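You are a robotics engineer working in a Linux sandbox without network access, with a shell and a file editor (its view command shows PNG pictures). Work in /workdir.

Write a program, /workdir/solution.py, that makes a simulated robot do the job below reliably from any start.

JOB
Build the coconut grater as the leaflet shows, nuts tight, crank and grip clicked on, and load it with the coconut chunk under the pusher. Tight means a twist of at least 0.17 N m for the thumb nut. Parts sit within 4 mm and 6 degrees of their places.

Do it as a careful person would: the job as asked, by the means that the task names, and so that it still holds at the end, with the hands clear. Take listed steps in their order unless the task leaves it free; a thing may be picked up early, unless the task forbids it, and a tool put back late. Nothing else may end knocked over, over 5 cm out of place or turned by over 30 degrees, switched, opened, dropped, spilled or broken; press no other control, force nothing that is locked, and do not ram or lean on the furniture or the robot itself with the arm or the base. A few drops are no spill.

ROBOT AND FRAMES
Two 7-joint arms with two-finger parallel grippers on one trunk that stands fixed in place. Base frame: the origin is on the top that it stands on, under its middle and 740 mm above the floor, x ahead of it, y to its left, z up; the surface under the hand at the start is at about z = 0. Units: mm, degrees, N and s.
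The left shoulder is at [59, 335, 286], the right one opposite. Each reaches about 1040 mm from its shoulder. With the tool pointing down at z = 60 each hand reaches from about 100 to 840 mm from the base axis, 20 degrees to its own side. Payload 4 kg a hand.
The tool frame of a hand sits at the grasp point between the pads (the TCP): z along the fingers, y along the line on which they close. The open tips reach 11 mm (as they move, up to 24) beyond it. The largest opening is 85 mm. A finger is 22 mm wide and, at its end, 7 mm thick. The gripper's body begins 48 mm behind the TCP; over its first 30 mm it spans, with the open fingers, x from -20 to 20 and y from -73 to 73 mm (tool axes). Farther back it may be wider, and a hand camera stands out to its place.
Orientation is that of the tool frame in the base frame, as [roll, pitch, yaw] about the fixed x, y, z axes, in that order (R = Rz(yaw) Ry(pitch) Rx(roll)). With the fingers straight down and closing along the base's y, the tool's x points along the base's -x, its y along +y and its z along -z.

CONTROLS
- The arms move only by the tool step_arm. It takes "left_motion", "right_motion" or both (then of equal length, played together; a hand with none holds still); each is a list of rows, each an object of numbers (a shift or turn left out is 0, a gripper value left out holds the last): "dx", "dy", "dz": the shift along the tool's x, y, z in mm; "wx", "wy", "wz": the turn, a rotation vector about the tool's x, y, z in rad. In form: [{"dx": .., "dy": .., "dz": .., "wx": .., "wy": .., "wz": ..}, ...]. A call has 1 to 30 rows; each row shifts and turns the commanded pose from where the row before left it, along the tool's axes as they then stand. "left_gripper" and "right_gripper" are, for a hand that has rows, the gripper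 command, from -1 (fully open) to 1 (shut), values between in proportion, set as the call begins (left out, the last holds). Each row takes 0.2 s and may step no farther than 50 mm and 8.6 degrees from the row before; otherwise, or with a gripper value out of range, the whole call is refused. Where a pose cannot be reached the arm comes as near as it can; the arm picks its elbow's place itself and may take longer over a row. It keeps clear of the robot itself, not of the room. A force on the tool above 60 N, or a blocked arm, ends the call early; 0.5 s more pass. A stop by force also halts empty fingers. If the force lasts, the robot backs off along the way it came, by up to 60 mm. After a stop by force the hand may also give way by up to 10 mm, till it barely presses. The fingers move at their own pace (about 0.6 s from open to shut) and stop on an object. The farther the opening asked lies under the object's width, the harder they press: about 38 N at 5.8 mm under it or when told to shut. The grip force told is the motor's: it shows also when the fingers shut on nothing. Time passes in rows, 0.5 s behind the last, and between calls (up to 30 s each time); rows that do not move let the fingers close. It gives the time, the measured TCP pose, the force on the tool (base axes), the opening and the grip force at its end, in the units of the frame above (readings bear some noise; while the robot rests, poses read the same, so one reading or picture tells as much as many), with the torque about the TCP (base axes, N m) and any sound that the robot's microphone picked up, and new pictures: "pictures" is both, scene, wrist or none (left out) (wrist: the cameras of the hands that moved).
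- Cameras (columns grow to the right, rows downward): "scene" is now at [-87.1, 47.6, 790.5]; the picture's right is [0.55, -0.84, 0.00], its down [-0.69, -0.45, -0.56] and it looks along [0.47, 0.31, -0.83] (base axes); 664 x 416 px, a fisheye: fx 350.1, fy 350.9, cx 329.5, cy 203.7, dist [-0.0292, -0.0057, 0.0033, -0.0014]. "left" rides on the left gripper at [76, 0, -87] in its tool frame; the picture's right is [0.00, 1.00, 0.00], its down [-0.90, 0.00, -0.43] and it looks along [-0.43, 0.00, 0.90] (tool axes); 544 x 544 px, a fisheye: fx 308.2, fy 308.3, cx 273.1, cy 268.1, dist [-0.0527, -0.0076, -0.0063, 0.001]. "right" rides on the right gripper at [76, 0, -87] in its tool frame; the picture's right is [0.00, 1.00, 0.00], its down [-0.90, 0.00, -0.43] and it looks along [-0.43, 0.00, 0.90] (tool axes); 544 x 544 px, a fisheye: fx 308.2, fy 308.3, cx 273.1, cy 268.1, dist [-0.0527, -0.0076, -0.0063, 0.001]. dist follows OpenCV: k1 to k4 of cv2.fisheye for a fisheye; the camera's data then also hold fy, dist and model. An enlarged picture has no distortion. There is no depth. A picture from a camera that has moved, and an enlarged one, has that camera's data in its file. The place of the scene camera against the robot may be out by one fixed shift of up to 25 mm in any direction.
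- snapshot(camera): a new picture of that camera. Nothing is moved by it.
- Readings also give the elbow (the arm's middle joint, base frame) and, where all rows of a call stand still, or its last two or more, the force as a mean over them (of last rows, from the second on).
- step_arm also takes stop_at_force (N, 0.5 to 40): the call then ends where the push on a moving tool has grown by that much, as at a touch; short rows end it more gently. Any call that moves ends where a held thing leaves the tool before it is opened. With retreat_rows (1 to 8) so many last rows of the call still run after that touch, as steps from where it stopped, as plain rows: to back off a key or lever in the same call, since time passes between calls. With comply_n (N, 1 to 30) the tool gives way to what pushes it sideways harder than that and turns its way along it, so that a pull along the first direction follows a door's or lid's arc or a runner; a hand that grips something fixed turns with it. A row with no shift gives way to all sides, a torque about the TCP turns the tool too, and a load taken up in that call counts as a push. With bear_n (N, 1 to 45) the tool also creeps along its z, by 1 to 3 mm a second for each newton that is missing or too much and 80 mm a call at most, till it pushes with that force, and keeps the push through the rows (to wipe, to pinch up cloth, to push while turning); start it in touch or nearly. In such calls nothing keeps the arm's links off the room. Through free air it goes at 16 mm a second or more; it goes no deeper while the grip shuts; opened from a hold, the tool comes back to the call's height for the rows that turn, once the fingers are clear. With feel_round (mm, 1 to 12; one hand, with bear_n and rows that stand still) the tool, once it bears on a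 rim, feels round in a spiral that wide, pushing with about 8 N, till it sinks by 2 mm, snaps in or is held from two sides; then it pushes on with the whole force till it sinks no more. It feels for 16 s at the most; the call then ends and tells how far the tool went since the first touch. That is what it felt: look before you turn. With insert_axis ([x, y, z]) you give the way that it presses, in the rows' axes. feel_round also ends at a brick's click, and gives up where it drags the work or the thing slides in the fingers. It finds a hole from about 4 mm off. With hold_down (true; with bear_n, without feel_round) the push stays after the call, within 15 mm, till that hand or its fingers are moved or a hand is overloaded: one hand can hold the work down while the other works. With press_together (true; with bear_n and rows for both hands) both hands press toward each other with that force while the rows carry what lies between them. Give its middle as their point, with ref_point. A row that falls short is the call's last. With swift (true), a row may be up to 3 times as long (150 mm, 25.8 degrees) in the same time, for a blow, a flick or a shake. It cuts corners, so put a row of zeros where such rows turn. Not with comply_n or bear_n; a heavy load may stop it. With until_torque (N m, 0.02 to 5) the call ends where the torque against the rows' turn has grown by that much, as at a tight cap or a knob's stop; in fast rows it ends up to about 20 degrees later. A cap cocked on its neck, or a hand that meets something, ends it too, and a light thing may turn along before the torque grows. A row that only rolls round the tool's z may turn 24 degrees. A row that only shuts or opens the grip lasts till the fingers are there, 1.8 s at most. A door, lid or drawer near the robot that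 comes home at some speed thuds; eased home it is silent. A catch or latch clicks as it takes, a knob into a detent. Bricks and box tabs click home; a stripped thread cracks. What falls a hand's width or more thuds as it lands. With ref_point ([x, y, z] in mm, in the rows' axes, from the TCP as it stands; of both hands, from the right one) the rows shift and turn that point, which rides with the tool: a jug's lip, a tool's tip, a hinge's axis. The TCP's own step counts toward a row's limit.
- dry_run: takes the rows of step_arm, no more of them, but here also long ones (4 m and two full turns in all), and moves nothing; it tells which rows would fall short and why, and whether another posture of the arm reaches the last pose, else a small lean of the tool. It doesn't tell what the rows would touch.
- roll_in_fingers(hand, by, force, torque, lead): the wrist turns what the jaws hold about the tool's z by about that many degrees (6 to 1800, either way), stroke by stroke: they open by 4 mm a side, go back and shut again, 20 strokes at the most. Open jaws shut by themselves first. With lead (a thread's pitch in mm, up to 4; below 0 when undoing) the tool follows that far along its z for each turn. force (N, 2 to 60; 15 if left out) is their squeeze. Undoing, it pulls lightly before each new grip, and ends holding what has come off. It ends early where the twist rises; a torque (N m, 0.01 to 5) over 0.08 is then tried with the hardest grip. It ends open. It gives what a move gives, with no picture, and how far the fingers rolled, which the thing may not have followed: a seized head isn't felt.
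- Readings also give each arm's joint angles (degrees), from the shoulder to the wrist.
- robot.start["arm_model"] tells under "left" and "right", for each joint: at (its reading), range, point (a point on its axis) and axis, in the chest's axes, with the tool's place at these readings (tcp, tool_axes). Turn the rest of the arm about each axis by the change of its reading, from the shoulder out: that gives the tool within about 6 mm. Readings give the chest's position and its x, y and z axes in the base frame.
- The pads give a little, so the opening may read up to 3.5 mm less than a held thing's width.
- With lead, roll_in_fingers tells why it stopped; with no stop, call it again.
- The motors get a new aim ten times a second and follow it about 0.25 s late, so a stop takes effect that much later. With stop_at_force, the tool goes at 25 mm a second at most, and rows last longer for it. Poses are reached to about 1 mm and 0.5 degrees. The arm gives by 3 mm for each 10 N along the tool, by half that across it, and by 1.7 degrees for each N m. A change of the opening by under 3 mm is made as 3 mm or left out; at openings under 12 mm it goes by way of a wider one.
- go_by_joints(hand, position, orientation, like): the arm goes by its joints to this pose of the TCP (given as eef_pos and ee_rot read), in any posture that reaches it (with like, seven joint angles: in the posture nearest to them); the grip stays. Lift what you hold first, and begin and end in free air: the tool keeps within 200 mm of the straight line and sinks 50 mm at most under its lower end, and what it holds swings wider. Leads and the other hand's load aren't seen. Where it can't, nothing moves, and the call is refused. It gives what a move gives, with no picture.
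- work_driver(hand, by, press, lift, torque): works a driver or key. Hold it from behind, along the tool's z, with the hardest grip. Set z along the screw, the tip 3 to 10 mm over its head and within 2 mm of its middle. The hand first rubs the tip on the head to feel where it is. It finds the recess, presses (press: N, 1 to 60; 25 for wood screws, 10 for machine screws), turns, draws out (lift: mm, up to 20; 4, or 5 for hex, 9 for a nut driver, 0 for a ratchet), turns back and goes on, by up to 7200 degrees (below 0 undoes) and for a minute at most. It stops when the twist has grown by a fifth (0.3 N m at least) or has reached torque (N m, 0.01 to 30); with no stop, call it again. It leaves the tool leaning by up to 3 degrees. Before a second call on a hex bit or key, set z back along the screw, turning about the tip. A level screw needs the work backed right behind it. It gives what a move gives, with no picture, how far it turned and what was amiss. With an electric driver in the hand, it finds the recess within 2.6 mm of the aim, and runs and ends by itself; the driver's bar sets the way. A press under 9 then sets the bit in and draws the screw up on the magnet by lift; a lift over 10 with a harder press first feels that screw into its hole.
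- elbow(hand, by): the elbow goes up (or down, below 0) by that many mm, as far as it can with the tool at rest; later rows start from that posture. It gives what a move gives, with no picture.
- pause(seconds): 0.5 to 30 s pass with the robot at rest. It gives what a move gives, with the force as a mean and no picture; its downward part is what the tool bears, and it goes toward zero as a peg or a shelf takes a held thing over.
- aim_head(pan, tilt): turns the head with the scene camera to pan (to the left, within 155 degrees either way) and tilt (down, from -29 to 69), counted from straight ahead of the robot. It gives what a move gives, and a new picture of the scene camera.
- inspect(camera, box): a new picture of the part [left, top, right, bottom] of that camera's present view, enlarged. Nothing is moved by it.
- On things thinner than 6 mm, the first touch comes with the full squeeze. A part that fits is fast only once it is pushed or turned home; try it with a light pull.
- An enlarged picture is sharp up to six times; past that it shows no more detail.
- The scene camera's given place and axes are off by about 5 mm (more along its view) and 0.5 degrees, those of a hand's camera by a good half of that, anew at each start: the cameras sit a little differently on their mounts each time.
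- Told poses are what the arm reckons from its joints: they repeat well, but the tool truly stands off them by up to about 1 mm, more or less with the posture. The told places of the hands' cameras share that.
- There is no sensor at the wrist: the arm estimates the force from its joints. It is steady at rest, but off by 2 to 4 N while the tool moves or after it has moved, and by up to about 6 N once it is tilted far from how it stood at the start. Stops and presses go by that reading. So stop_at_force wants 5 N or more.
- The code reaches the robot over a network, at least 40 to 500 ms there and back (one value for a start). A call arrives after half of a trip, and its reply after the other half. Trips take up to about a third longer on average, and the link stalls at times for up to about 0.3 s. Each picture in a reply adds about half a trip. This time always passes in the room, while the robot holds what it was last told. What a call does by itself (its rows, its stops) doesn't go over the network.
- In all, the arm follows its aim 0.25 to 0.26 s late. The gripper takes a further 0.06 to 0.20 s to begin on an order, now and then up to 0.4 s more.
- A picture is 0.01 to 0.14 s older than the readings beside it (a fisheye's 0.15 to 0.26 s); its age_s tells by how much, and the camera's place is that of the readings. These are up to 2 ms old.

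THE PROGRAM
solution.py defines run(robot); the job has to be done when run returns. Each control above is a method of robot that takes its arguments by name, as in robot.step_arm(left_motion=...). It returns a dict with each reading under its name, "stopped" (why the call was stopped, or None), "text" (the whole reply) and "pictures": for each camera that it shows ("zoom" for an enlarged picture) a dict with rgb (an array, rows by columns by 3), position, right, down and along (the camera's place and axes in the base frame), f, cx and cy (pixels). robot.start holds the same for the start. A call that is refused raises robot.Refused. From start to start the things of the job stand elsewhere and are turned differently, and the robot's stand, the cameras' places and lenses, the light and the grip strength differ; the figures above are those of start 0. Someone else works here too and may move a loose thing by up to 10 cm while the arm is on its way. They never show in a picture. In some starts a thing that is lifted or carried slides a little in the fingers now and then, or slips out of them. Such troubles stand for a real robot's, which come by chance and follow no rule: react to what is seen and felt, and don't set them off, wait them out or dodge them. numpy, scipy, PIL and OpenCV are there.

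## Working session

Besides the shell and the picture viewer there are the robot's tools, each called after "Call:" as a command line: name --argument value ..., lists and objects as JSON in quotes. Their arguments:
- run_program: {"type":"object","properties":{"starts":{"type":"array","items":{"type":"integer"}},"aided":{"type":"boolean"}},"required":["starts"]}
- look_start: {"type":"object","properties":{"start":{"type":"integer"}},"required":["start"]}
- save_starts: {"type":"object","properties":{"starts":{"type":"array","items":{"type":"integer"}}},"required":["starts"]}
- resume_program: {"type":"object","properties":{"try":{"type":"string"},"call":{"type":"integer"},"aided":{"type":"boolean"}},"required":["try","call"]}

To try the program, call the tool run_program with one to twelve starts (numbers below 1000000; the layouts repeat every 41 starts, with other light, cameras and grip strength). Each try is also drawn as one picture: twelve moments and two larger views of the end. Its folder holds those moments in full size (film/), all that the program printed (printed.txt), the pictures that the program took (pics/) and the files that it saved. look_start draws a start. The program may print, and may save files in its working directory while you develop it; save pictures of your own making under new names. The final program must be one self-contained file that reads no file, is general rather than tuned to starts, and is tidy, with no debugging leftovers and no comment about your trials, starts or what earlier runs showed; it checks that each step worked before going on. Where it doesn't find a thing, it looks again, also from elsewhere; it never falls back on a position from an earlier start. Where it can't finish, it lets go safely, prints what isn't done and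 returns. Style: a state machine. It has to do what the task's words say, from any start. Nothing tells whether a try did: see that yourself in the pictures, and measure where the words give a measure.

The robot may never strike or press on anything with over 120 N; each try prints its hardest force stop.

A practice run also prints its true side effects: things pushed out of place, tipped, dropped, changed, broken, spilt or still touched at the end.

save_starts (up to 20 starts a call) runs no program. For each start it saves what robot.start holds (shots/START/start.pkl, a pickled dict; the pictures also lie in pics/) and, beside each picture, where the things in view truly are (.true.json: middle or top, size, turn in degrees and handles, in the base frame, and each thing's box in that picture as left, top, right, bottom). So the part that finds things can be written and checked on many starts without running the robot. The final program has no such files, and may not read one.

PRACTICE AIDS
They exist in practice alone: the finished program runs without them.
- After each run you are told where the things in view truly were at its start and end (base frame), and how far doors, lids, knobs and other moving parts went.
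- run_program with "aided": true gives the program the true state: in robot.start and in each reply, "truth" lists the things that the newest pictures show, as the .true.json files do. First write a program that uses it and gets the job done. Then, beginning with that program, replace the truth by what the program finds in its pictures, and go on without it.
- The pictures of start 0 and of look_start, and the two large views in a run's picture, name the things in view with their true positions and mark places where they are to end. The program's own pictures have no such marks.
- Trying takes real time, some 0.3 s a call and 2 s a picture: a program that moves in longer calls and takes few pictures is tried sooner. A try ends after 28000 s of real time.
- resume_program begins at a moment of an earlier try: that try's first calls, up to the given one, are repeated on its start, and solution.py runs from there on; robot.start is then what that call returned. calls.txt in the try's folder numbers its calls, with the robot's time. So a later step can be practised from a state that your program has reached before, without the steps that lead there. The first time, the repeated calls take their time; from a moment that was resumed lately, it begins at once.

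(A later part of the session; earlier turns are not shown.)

View /workdir/pics/a.png

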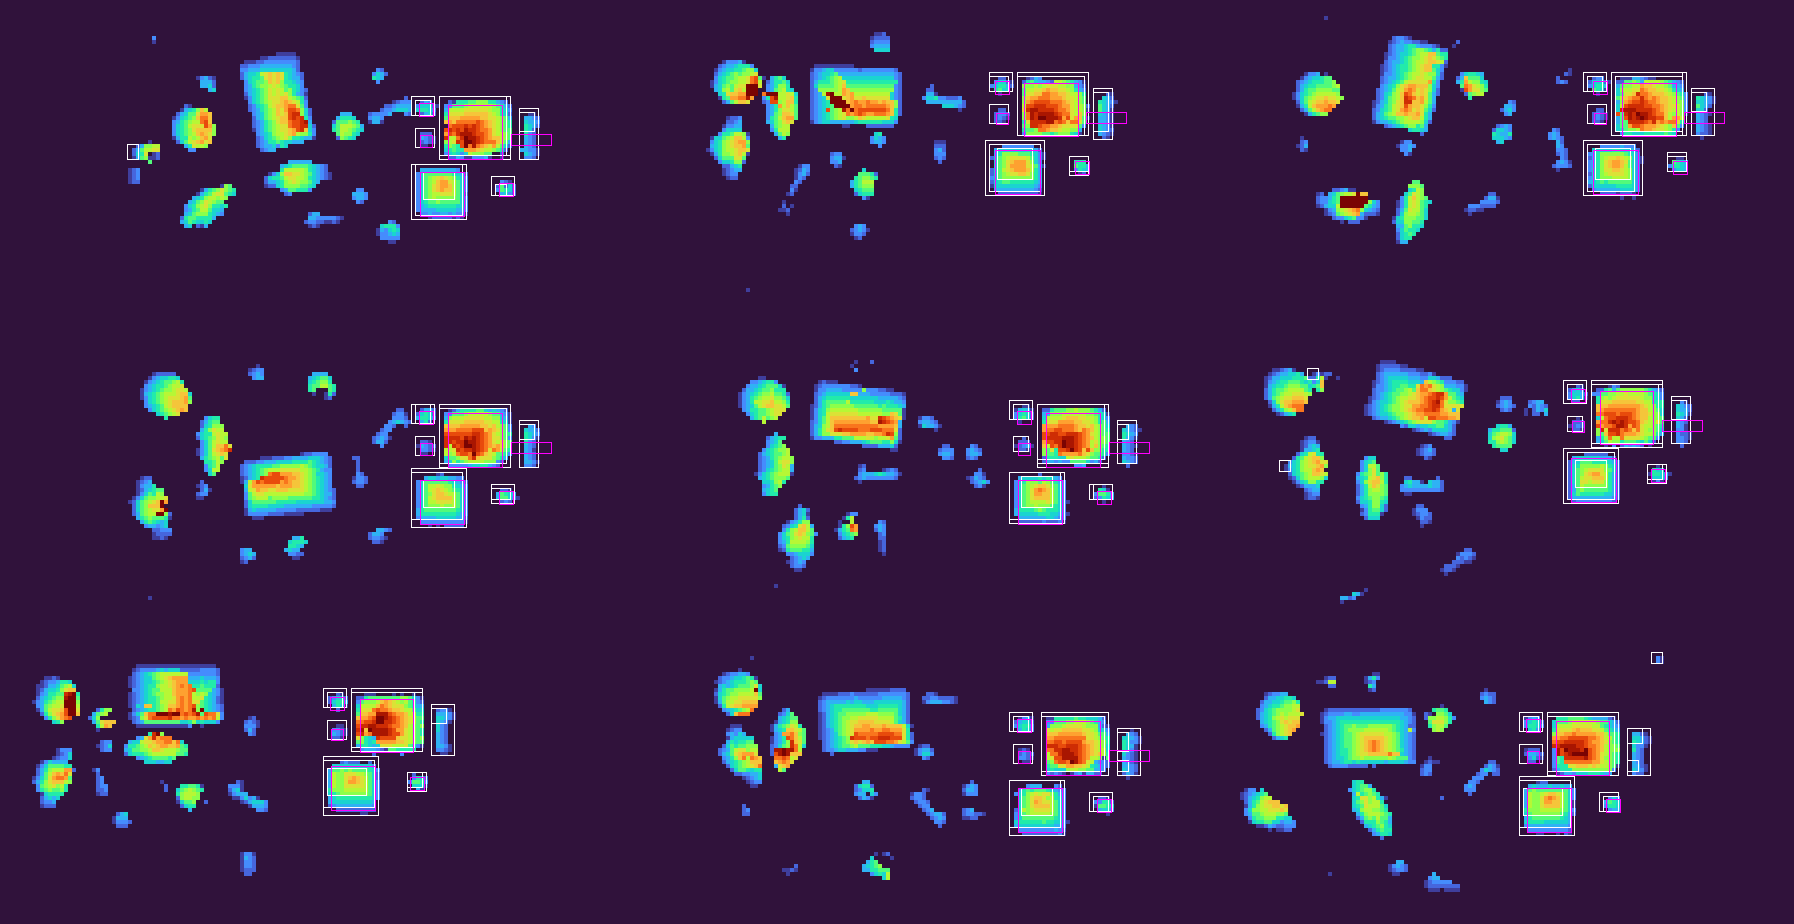

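```bash
cd /workdir; wc -l src/*.py dev/hook.py dev/build.py; cat src/a_geom.py src/b_shapes.py
```

```text
   94 src/a_geom.py
  150 src/b_shapes.py
  259 src/c_parts.py
  212 src/d_view.py
  143 src/e_room.py
  149 src/f_arm.py
  123 src/g_plan.py
  199 src/h2_survey.py
   94 src/h_scene.py
   98 src/i_choice.py
  141 src/k_job.py
   98 dev/hook.py
   15 dev/build.py
 1775 total
import copy
import math
from dataclasses import dataclass, field, replace
from enum import Enum, auto

import cv2
import numpy as np
from scipy.ndimage import binary_fill_holes, median_filter
from scipy.sparse.csgraph import dijkstra
from scipy.spatial import ConvexHull
from scipy.spatial.transform import Rotation

# ----------------------------------------------------------------------------
# Poses are 4 x 4 matrices; lengths are in mm, angles in degrees.
# ----------------------------------------------------------------------------

X, Y, Z = np.eye(3)


def unit(v):
    v = np.asarray(v, float)
    return v / np.maximum(np.linalg.norm(v, axis=-1, keepdims=True), 1e-12)


def pose(position=(0, 0, 0), rotation=None):
    T = np.eye(4)
    T[:3, 3] = position
    if rotation is not None:
        T[:3, :3] = rotation
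    return T


def shift(x=0.0, y=0.0, z=0.0):
    return pose((x, y, z))


def turn(axis, degrees):
    return pose(rotation=Rotation.from_rotvec(unit(axis) * math.radians(degrees)).as_matrix())


def inverse(T):
    return pose(-T[:3, :3].T @ T[:3, 3], T[:3, :3].T)


def apply(T, points):
    return np.asarray(points, float) @ T[:3, :3].T + T[:3, 3]


def moved(T, offset):
    return pose(T[:3, 3] + offset, T[:3, :3])


def from_twist(twist):
    return pose(twist[:3], Rotation.from_rotvec(twist[3:]).as_matrix())


def to_twist(T):
    return np.concatenate([T[:3, 3], Rotation.from_matrix(T[:3, :3]).as_rotvec()])


def gap(A, B):
    """Distance and angle between two poses."""
    twist = to_twist(inverse(A) @ B)
    return np.linalg.norm(twist[:3]), math.degrees(np.linalg.norm(twist[3:]))


def angle_between(a, b):
    return math.degrees(math.acos(np.clip(unit(a) @ unit(b), -1, 1)))


def heading(v):
    return math.degrees(math.atan2(v[1], v[0]))


def wrap(degrees):
    return (degrees + 180) % 360 - 180


def swing(a, b):
    """The least turn that takes direction a to direction b."""
    return turn(np.cross(a, b) + 1e-9 * X, angle_between(a, b))


def tool_pose(position, fingers, camera_side):
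    """A tool pose from the way its fingers point and the side that its camera is on."""
    z = unit(fingers)
    x = unit(np.asarray(camera_side, float) - z * (z @ camera_side))
    return pose(position, np.column_stack([x, np.cross(z, x), z]))


def level(degrees):
    return np.array([math.cos(math.radians(degrees)), math.sin(math.radians(degrees)), 0.0])


# ----------------------------------------------------------------------------
# Shapes: triangle meshes with the edges that a camera can see.
# ----------------------------------------------------------------------------

@dataclass
class Piece:
    vertices: np.ndarray
    faces: np.ndarray
    lines: list = field(default_factory=list)

    def placed(self, T):
        lines = [(apply(T, a), apply(T, b), T[:3, :3] @ n) for a, b, n in self.lines]
        return Piece(apply(T, self.vertices), self.faces, lines)


def loft(rings):
    """A closed skin over rings of equally many points."""
    rings = np.array(rings, float)
    count, size = rings.shape[:2]
    i, j = np.mgrid[:count - 1, :size].reshape(2, -1)
    a, b = i * size + j, i * size + (j + 1) % size
    faces = np.concatenate([np.stack([a, b, b + size], 1), np.stack([a, b + size, a + size], 1)])
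    vertices = rings.reshape(-1, 3)
    same = (np.linalg.norm(vertices[:, None] - vertices, axis=2) < 1e-6).argmax(1)
    faces = same[faces]
    faces = faces[(faces != np.roll(faces, 1, 1)).all(1)]
    return Piece(vertices, faces if np.linalg.det(vertices[faces]).sum() > 0 else faces[:, ::-1])


def lathe(profile, sides=32):
    """Turns (radius, z) points about z; with four sides the radius is half the square's width."""
    t = (np.arange(sides) + 0.5) * 2 * np.pi / sides
    scale = math.sqrt(2) if sides == 4 else 1.0
    return loft([np.stack([r * scale * np.cos(t), r * scale * np.sin(t), np.full(sides, z)], 1)
                 for r, z in profile])


def block(low, high, rounding=0.0):
    middle, half = np.add(high, low) / 2, np.subtract(high, low) / 2
    if not rounding:
        cube = lathe([(0, -1), (1, -1), (1, 1), (0, 1)], 4)
        return Piece(middle + cube.vertices * half, cube.faces)
    ball = unit([(i, j, k) for i in range(5) for j in range(5) for k in range(5) if i + j + k == 4])
    signs = np.array([(i, j, k) for i in (-1, 1) for j in (-1, 1) for k in (-1, 1)])
    pattern = (signs[:, None] * (3 + ball)).reshape(-1, 3)
    hull = ConvexHull(pattern)
    faces = hull.simplices.copy()
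    inward = np.linalg.det(pattern[faces]) < 0
    faces[inward] = faces[inward, ::-1]
    core = half - rounding
    lines = []
    for corner in signs:
        for axis in np.eye(3)[corner > 0]:
            normal = unit(corner * (1 - axis))
            lines.append((middle + corner * core + rounding * normal,
                          middle + (corner - 2 * axis) * core + rounding * normal, normal))
    return Piece(middle + (signs[:, None] * (core + rounding * ball)).reshape(-1, 3), faces, lines)


def arch(inner, outer, x0, x1):
    """A wall between two (y, z) outlines, from x0 to x1."""
    rings = [np.array([(x0, *a), (x1, *a), (x1, *b), (x0, *b)]) for a, b in zip(inner, outer)]
    return loft([np.tile(rings[0].mean(0), (4, 1)), *rings, np.tile(rings[-1].mean(0), (4, 1))])


def mark(centre, normal, radius):
    """A circle drawn on a surface: the rim of a hole."""
    T = pose(centre) @ swing(Z, normal)
    points = apply(T, [radius * level(a) for a in range(0, 361, 20)])
    lines = [(a, b, unit(normal)) for a, b in zip(points, points[1:])]
    return Piece(np.zeros((0, 3)), np.zeros((0, 3), int), lines)


def seam(radius, z):
    """A line drawn round a turned surface."""
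    lines = [(radius * level(a) + z * Z, radius * level(a + 15) + z * Z, level(a + 7.5)) for a in range(0, 360, 15)]
    return Piece(np.zeros((0, 3)), np.zeros((0, 3), int), lines)


def unhidden(points, eye, triangles):
    """Tells which points no triangle hides from the eye."""
    seen = np.ones(len(points), bool)
    if not len(points) or not len(triangles):
        return seen
    a, b, c = (triangles - eye).transpose(1, 0, 2)
    volume = np.einsum('ij,ij->i', a, np.cross(b, c))
    a, b, c, volume = (v[volume < 0] for v in (a, b, c, volume))
    rays = points - eye
    rays = (rays * (1 - 0.6 / np.linalg.norm(rays, axis=1, keepdims=True))).astype(np.float32)
    sides = [rays @ (np.cross(p, q) / volume[:, None]).T.astype(np.float32) for p, q in ((a, b), (b, c), (c, a))]
    inside = (sides[0] >= 0) & (sides[1] >= 0) & (sides[2] >= 0) & (sides[0] + sides[1] + sides[2] > 1)
    return ~inside.any(1)


class Shape:
    CREASE = math.cos(math.radians(32))

    def __init__(self, pieces):
        ends, normals, marked = [], [], []
        for piece in pieces:
            v, f = piece.vertices, piece.faces
            face_normals = unit(np.cross(v[f[:, 1]] - v[f[:, 0]], v[f[:, 2]] - v[f[:, 0]]))
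            sides = {}
            for face, n in zip(f.tolist(), face_normals):
                for k in range(3):
                    sides.setdefault(tuple(sorted((face[k], face[k - 1]))), []).append(n)
            for (i, j), n in sides.items():
                ends.append((v[i], v[j]))
                normals.append((n[0], n[-1]))
                marked.append(False)
            for a, b, n in piece.lines:
                ends.append((a, b))
                normals.append((n, n))
                marked.append(True)
        self.ends, self.normals, self.marked = np.array(ends), np.array(normals), np.array(marked)
        self.bend = np.einsum('ij,ij->i', self.normals[:, 0], self.normals[:, 1])
        self.lengths = np.linalg.norm(self.ends[:, 1] - self.ends[:, 0], axis=1)
        self.triangles = np.concatenate([p.vertices[p.faces] for p in pieces])
        self.corners = np.unique(self.triangles.reshape(-1, 3).round(2), axis=0)
        self.low, self.high = self.corners.min(0), self.corners.max(0)
        self.middle = (self.low + self.high) / 2
        self.radius = np.linalg.norm(self.corners - self.middle, axis=1).max()

    def skin(self, eye, count=400):
        """Points spread evenly over the surface that the eye sees."""
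        a, b, c = self.triangles.transpose(1, 0, 2)
        run = np.cumsum(np.maximum((np.cross(b - a, c - a) * unit(eye - a)).sum(1), 0))
        faces = np.searchsorted(run, (np.arange(count) + 0.5) * run[-1] / count)
        shares = np.random.default_rng(0).dirichlet((1, 1, 1), count)
        points = np.einsum('ij,ijk->ik', shares, self.triangles[faces])
        return points[unhidden(points, eye, self.triangles)]

    def outline(self, eye, count):
        """About count points on the edges seen from the eye: points, directions, on the silhouette."""
        facing = np.einsum('ikj,ij->ik', self.normals, unit(eye - self.ends.mean(1)))
        front = facing > 0
        silhouette = (front[:, 0] != front[:, 1]) & (self.bend < 0.9999)
        inner = front.all(1) & ((self.bend < self.CREASE) | (self.marked & (facing[:, 0] > 0.3)))
        edges = np.flatnonzero(silhouette | inner)
        run = np.cumsum(self.lengths[edges])
        along = (np.arange(count) + 0.5) * run[-1] / count
        k = np.searchsorted(run, along)
        edges = edges[k]
        t = (run[k] - along) / self.lengths[edges]
        a, b = self.ends[edges, 0], self.ends[edges, 1]
        points = a + t[:, None] * (b - a)
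        seen = unhidden(points, eye, self.triangles)
        return points[seen], unit(b - a)[seen], silhouette[edges][seen]
```

```bash
cd /workdir; cat src/c_parts.py
```

```text
# ----------------------------------------------------------------------------
# The gripper and the parts of the kit, each in a frame of its own.
# ----------------------------------------------------------------------------

OPEN = 85.0


def tip_reach(width):
    """How far beyond the TCP the finger tips are at this opening."""
    return 24.2 - 57.15 * (1 - math.sqrt(1 - ((width / 2 - 5.6) / 57.15) ** 2))


def pads(width):
    tip = tip_reach(width)
    side = [(11, tip - 37.5)] + [(6 + 5 * math.cos(a), tip - 5 + 5 * math.sin(a)) for a in np.linspace(0, np.pi / 2, 5)]
    side += [(-x, z) for x, z in side[::-1]]
    pieces = []
    for sign in (1, -1):
        inner, outer = sign * (width / 2 + 0.2), sign * (width / 2 + 6.85)
        pieces.append(loft([[(0, inner, tip - 15)] * len(side), [(x, inner, z) for x, z in side],
                            [(x, outer, z) for x, z in side], [(0, outer, tip - 15)] * len(side)]))
    return pieces


def linkage(width):
    """Triangles round all of the gripper but its pads: what it hides from its own camera."""
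    tip, face = tip_reach(width), width / 2
    pieces = [block((-20, -42, -100), (20, 42, -48))]
    for sign in (1, -1):
        sections = [(8, face + 7, face + 14, tip - 6), (9, face + 7, face + 14, tip - 37),
                    (15, face - 1, face + 31, tip - 39), (20, 5, 72, -78)]
        rings = [[(x, sign * a, z), (-x, sign * a, z), (-x, sign * b, z), (x, sign * b, z)] for x, a, b, z in sections]
        pieces.append(loft([[np.mean(rings[0], 0)] * 4, *rings, [np.mean(rings[-1], 0)] * 4]))
    return np.concatenate([p.vertices[p.faces] for p in pieces])


def hand_spheres(width):
    """Spheres (x, y, z, radius) in the tool frame that cover the hand, with a little room to spare."""
    tip, face = tip_reach(width), width / 2
    balls = []
    for s in (1, -1):
        balls += [(x, s * (face + 3.5), tip - back, 3.6) for x in (-7.2, 0, 7.2) for back in (3.8, 12, 22, 33)]
        balls += [(0, s * (face + 7), tip - back, 7.5) for back in (13, 22, 32)]
        knuckle, elbow = np.array([face + 21, tip - 46]), np.array([58 + face * 0.1, -72 - face * 0.35])
        for x in (-6, 6):
            balls.append((x, s * (face + 7), tip - 44, 9))
            balls += [(x, s * y, z, 10.5) for y, z in np.linspace(knuckle, elbow, 4)]
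        balls += [(0, s * 22, -68, 22), (0, s * 24, -90, 25), (64, s * 24, -158, 28)]
    balls += [(0, 0, -68, 22), (0, 0, -120, 42), (0, 0, -155, 46), (-38, 0, -105, 26),
              (88, 0, -104, 25), (55, 0, -116, 16), (64, 0, -158, 28)]
    return np.array(balls)


@dataclass
class Grasp:
    """The tool's pose in a part's frame. A grasp that is not for fitting only serves to set the part down."""
    tool: np.ndarray
    width: float
    opening: float
    cost: float
    fitting: bool = True


def grasps(point, fingers, closing, width, depth, tilts=(0,), spare=14.0, cost=0.0, best_tilt=0.0, best_side=0):
    """Grasps that put a point of the part between the pads, depth mm from their tips.

    The tool is tilted about the closing line, and its camera is on either side.
    """
    found = []
    for tilt in tilts:
        z = turn(closing, tilt)[:3, :3] @ fingers
        tip = np.add(point, z * (depth - 6 * abs(math.sin(math.radians(tilt)))))
        for side in (1, -1):
            tool = tool_pose(tip - z * tip_reach(width), z, side * np.cross(closing, z))
            price = cost + (abs(tilt - best_tilt) / 25) ** 1.5 + (1.5 if side == -best_side else 0)
            found.append(Grasp(tool, width, min(width + spare, OPEN), price))
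    return found


def all_round(point, closing, width, depth=7.0, step=22.5, cost=0.0):
    """Grasps for setting a part down, from every side round a closing line."""
    first = unit(np.cross(closing, X if abs(closing[0]) < 0.5 else Y))
    return [replace(grasp, fitting=False) for angle in np.arange(0, 360, step)
            for grasp in grasps(point, turn(closing, angle)[:3, :3] @ first, closing, width, depth, cost=cost + 1)]


def shaft_grasps():
    """The drum's shaft, held aslant with a corner of the pads next to the collar."""
    found = []
    for tilt, cost in ((45, 0), (35, 0.6), (55, 0.3), (65, 1.0), (25, 2.0), (75, 2.5), (90, 3.0)):
        z = turn(Y, tilt)[:3, :3] @ -Z
        x = np.cross(Y, z)
        corner = np.array([0, 0, 75.3]) - 6 * x * np.sign(-x[2])
        for side in (1, -1):
            found.append(Grasp(tool_pose(corner + z * (5 - tip_reach(12)), z, side * x), 12, 32, cost))
    return found


def about_z(count):
    return [turn(Z, 360 * k / count) for k in range(count)]


def half_circle(radius, z, side):
    t = np.linspace(0, np.pi, 17)
    return np.stack([radius * np.cos(t), z + side * radius * np.sin(t)], 1)


def housing(z, side):
    """The half pipe of the cradle or the hood, with its notched end wall."""
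    notch = ([(7, z + side * 6.5 * k / 4) for k in range(4)] + [(7 - 14 * k / 8, z + side * 6.5) for k in range(9)]
             + [(-7, z + side * 6.5 * k / 4) for k in (3, 2, 1, 0)])
    outer = half_circle(32, z, side)
    return [arch(half_circle(25.7, z, side), outer, -28, 22), arch(notch, outer, 22, 28)]


def tube(inner, outer, bottom, top, sides):
    return lathe([(inner, bottom), (outer, bottom), (outer, top), (inner, top), (inner, bottom)], sides)


def box(low, high):
    return np.add(high, low) / 2, np.subtract(high, low) / 2, 0.0


def rod(radius, bottom, top, x=0.0, y=0.0):
    return np.array([x, y, (bottom + top) / 2]), np.array([radius, radius, (top - bottom) / 2]), radius


def resting(shape, down):
    """The pose, centred on the origin, in which a shape lies on the table with about that side down."""
    planes = ConvexHull(shape.corners).equations
    plane = planes[(planes[:, :3] @ unit(down)).argmax()]
    T = shift(0, 0, -plane[3]) @ swing(plane[:3], -Z)
    return moved(T, -apply(T, shape.middle) * (1, 1, 0))


@dataclass(eq=False)
class Kind:
    """A kind of part: its looks, its solids, how it may be held and how it lies on the table.

    paints: (colour, from which z on). downs: the sides that it can lie on, the usual ones first.
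    par: the share of its edges that a good picture shows. twin: a turn that looks the same
    from above, and the directions from which it does not.
    """
    label: str
    paints: list
    par: float
    shape: Shape
    solids: list
    symmetries: list
    grasps: list
    downs: list
    usual: int = 1
    turned: bool = False
    twin: tuple = None

    def __post_init__(self):
        self.rests = [resting(self.shape, down) for down in self.downs]


def make_kinds():
    both = (1, -1)
    leans = (0, 15, -15, 30, -30, 45, -45)
    ends = [(s, 0, 0.9) for s in both]
    return {
        'base': Kind(
            'base', [('green', 0)], 0.7,
            Shape([block((-95, -60, 1.8), (95, 60, 15.8), 3), tube(14.5, 21.5, 15.8, 46, 4).placed(shift(40)),
                   tube(29, 31.8, 15.8, 20.1, 32).placed(shift(-33)),
                   *(mark((40, s * 21.5, 31.7), s * Y, 3.5) for s in both)]),
            [box((-95, -60, 0), (95, 60, 16)), box((18.5, -21.5, 16), (61.5, 21.5, 46)), rod(32, 16, 20, -33)],
            about_z(1), grasps((40, 0, 46), -Z, X, 43, 26, (0, 15, -15)), [-Z]),
        'bowl': Kind(
            'catch bowl', [('white', 0)], 0.6,
            Shape([lathe([(0, 0), (26.4, 0), (26.4, 5), (37.3, 15.5), (40.8, 28), (43.2, 42.5), (40.1, 42.5),
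                          (37.8, 28), (34.3, 16.5), (22.6, 3.1), (0, 3.1)], 40)]),
            [rod(27, 0, 8), rod(39, 8, 22), rod(43.3, 22, 42.5)], about_z(12),
            grasps((39.6, 0, 34.5), turn(Y, 10)[:3, :3] @ -Z, turn(Y, 10)[:3, :3] @ X, 4, 8, leans[:5], spare=18),
            [-Z, Z], turned=True),
        'post': Kind(
            'post', [('steel', 0)], 0.85,
            Shape([lathe([(0, 0), (12.5, 0), (13.95, 2), (13.95, 85), (9, 85), (9, 99), (7, 101), (0, 101)], 4),
                   *(mark((0, s * 13.95, 16), s * Y, 4) for s in both)]),
            [box((-14, -14, 0), (14, 14, 85)), box((-9, -9, 85), (9, 9, 101))], about_z(2),
            [g for closing in (X, Y) for g in grasps((0, 0, 74), -Z, closing, 28, 10, leans + (60, -60))
             + all_round((0, 0, 50), closing, 28, step=45)],
            [-Z, X, Y], twin=(turn(Z, 90), [(a, b, 1.3) for a in both for b in both])),
        'pin': Kind(
            'lock pin', [('steel', -51), ('brass', 0)], 0.75,
            Shape([block((-9, -9, 0), (9, 9, 20), 1.5), lathe([(0, 0), (3, 0), (3, -46), (1.2, -51), (0, -51)], 20)]),
            [box((-9, -9, 0), (9, 9, 20)), rod(3, -51, 0)], about_z(4),
            grasps((0, 0, 13.5), -Y, X, 18, 7, (0, 15, 30, 45), best_tilt=20, best_side=-1)
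            + all_round((0, 0, 10), X, 18, 5.5),
            [-Y, Z]),
        'cradle': Kind(
            'drum cradle', [('green', 0)], 0.75,
            Shape([*housing(49.5, -1), block((-16.6, -16.6, 0), (16.6, 16.6, 21)),
                   *(block((-12.1, min(29 * s, 66.1 * s), 42.3), (12.1, max(29 * s, 66.1 * s), 49.3), 0.8) for s in both),
                   *(lathe([(0, 49.3), (3, 49.3), (3, 68.8), (2, 69.8), (0, 69.8)], 16).placed(shift(0, s * 56)) for s in both)]),
            [box((-28, -32, 18), (28, 32, 49.5)), box((-17, -17, 0), (17, 17, 18)), box((-12, -66, 42), (12, 66, 49.5)),
             *(rod(3, 49, 70, 0, s * 56) for s in both)], about_z(1),
            grasps((0, 0, 49.5), -Z, X, 56, 34.5, spare=16) + grasps((0, 0, 49.5), -Z, X, 56, 36, (15, -15, 28, -28), spare=16)
            + all_round((0, 0, 26), X, 56, 9, 45) + all_round((0, 0, 9), Y, 33, 6, 45)
            + [g for s in both for g in all_round((0, 42 * s, 46), X, 24, 5, 45, 1)],
            [-Z, X, -X, (0, 0.65, -0.76), (0, -0.65, -0.76), (0.6, 0, 0.8), (-0.6, 0, 0.8)],
            twin=(turn(Z, 180), [(s, 0, 1.5) for s in both])),
        'drum': Kind(
            'grater drum', [('steel', 0)], 0.85,
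            Shape([lathe([(0, 0), (25.1, 0), (25.1, 53.1), (6, 53.1), (6, 65.3), (10.6, 65.3), (10.6, 68.8), (6, 68.8),
                          (6, 90.2), (4.3, 92.5), (0, 92.5)])]),
            [rod(25, 0, 53), rod(10.6, 65, 69), rod(6, 53, 92.5)], about_z(24),
            shaft_grasps() + all_round((0, 0, 36), X, 50, step=45), [-Z, X], turned=True),
        'hood': Kind(
            'feed hood', [('green', 0)], 0.72,
            Shape([*housing(0, 1), tube(17.2, 20.7, 24, 77.8, 4),
                   *(block((-12.1, min(29 * s, 66.1 * s), 0.2), (12.1, max(29 * s, 66.1 * s), 7.8), 0.8) for s in both),
                   *(mark((0, s * 56, 7.8), Z, 3.7) for s in both)]),
            [box((-28, -32, 0), (28, 32, 18)), box((-28, -26, 18), (28, 26, 32)), box((-21, -21, 32), (21, 21, 78)),
             box((-12, -66, 0), (12, 66, 8))], about_z(1),
            [g for closing in (X, Y) for g in grasps((0, 0, 62), -Z, closing, 41.5, 12, leans)
             + all_round((0, 0, 52), closing, 41.5, step=45)] + all_round((0, 0, 22), X, 56, 9, 45),
            [-Z, X, -X, Z, (0, 0.84, 0.54), (0, -0.84, 0.54)], twin=(turn(Z, 180), ends)),
        'nut': Kind(
            'thumb nut', [('brass', 0)], 0.88,
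            Shape([lathe([(3.3, 0), (8, 0), (8, 12.6), (12.2, 12.6), (12.2, 23.8), (4.3, 23.8), (3.3, 22.7), (3.3, 0)])]),
            [rod(8, 0, 12.6), rod(12.4, 12.6, 24)], about_z(12),
            grasps((0, 0, 18), -Z, X, 24, 8)[:1] + all_round((0, 0, 18), X, 24, 5)[::2],
            [-Z, Z, X, (0.95, 0, -0.32)], turned=True),
        'crank': Kind(
            'crank', [('steel', 0)], 0.78,
            Shape([lathe([(0, 12), (6.2, 12), (6.2, 1.3), (7.8, 0), (12.1, 0), (12.1, 16.2), (10.9, 17.4), (0, 17.4)]),
                   block((9, -8, 0.2), (78, 8, 8.2), 1.2),
                   lathe([(0, 8.2), (4, 8.2), (4, 29.8), (2.6, 31.4), (0, 31.4)], 20).placed(shift(70))]),
            [rod(12, 0, 17.5), box((9, -8, 0), (78, 8, 8.3)), rod(4, 8, 31.5, 70)], about_z(1),
            [g for up in both for g in grasps((0, 0, 21), -up * Y, up * X, 24, 10, (0, 15, 30), best_tilt=15, best_side=-1)]
            + all_round((30, 0, 4), Z, 8, 5) + all_round((30, 0, 4), Y, 16, 2.5, 45),
            [(0.06, -1, 0), (0.06, 1, 0), -Z, (-0.2, 0, 1)], usual=2),
        'grip': Kind(
            'crank grip', [('wood', 0)], 0.8,
            Shape([lathe([(0, 20), (4.3, 20), (4.3, 1.5), (5.9, 0), (10.1, 0), (10.6, 0.5), (10.6, 26), (12.1, 36.4),
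                          (9.2, 44.4), (8, 45.2), (0, 45.2)]), seam(10.65, 26)]),
            [rod(11, 0, 28), rod(12, 28, 45)], about_z(24),
            grasps((0, 0, 14.5), -Y, X, 21, 8.5, (15, 30, 45), best_tilt=30, best_side=-1) + all_round((0, 0, 16), X, 21, 6),
            [(0, -1, -0.04), -Z, Z], turned=True),
        'chunk': Kind(
            'coconut chunk', [('white', 0), ('brown', 20.7)], 0.88,
            Shape([block((-11.9, -11.9, 0), (11.9, 11.9, 20.8), 2), block((-11.9, -11.9, 20.8), (11.9, 11.9, 23.6), 1.2)]),
            [box((-12, -12, 0), (12, 12, 24))], about_z(4),
            grasps((0, 0, 23.6), -Z, X, 24, 6.5, leans)[::2] + all_round((0, 0, 12), X, 24, 5)[::2],
            [-Z, X, Z]),
        'pusher': Kind(
            'pusher', [('wood', 0)], 0.82,
            Shape([block((-16, -16, 0), (16, 16, 39.8)),
                   lathe([(0, 39.8), (8, 39.8), (8, 51), (14, 54), (14, 64), (8, 69), (0, 69)])]),
            [box((-16, -16, 0), (16, 16, 40)), rod(14, 40, 69)], about_z(4),
            grasps((0, 0, 40), -Z, X, 32, 7.5, leans)[::2] + all_round((0, 0, 24), X, 32)[::2],
            [-Z, X, Z]),
    }
```

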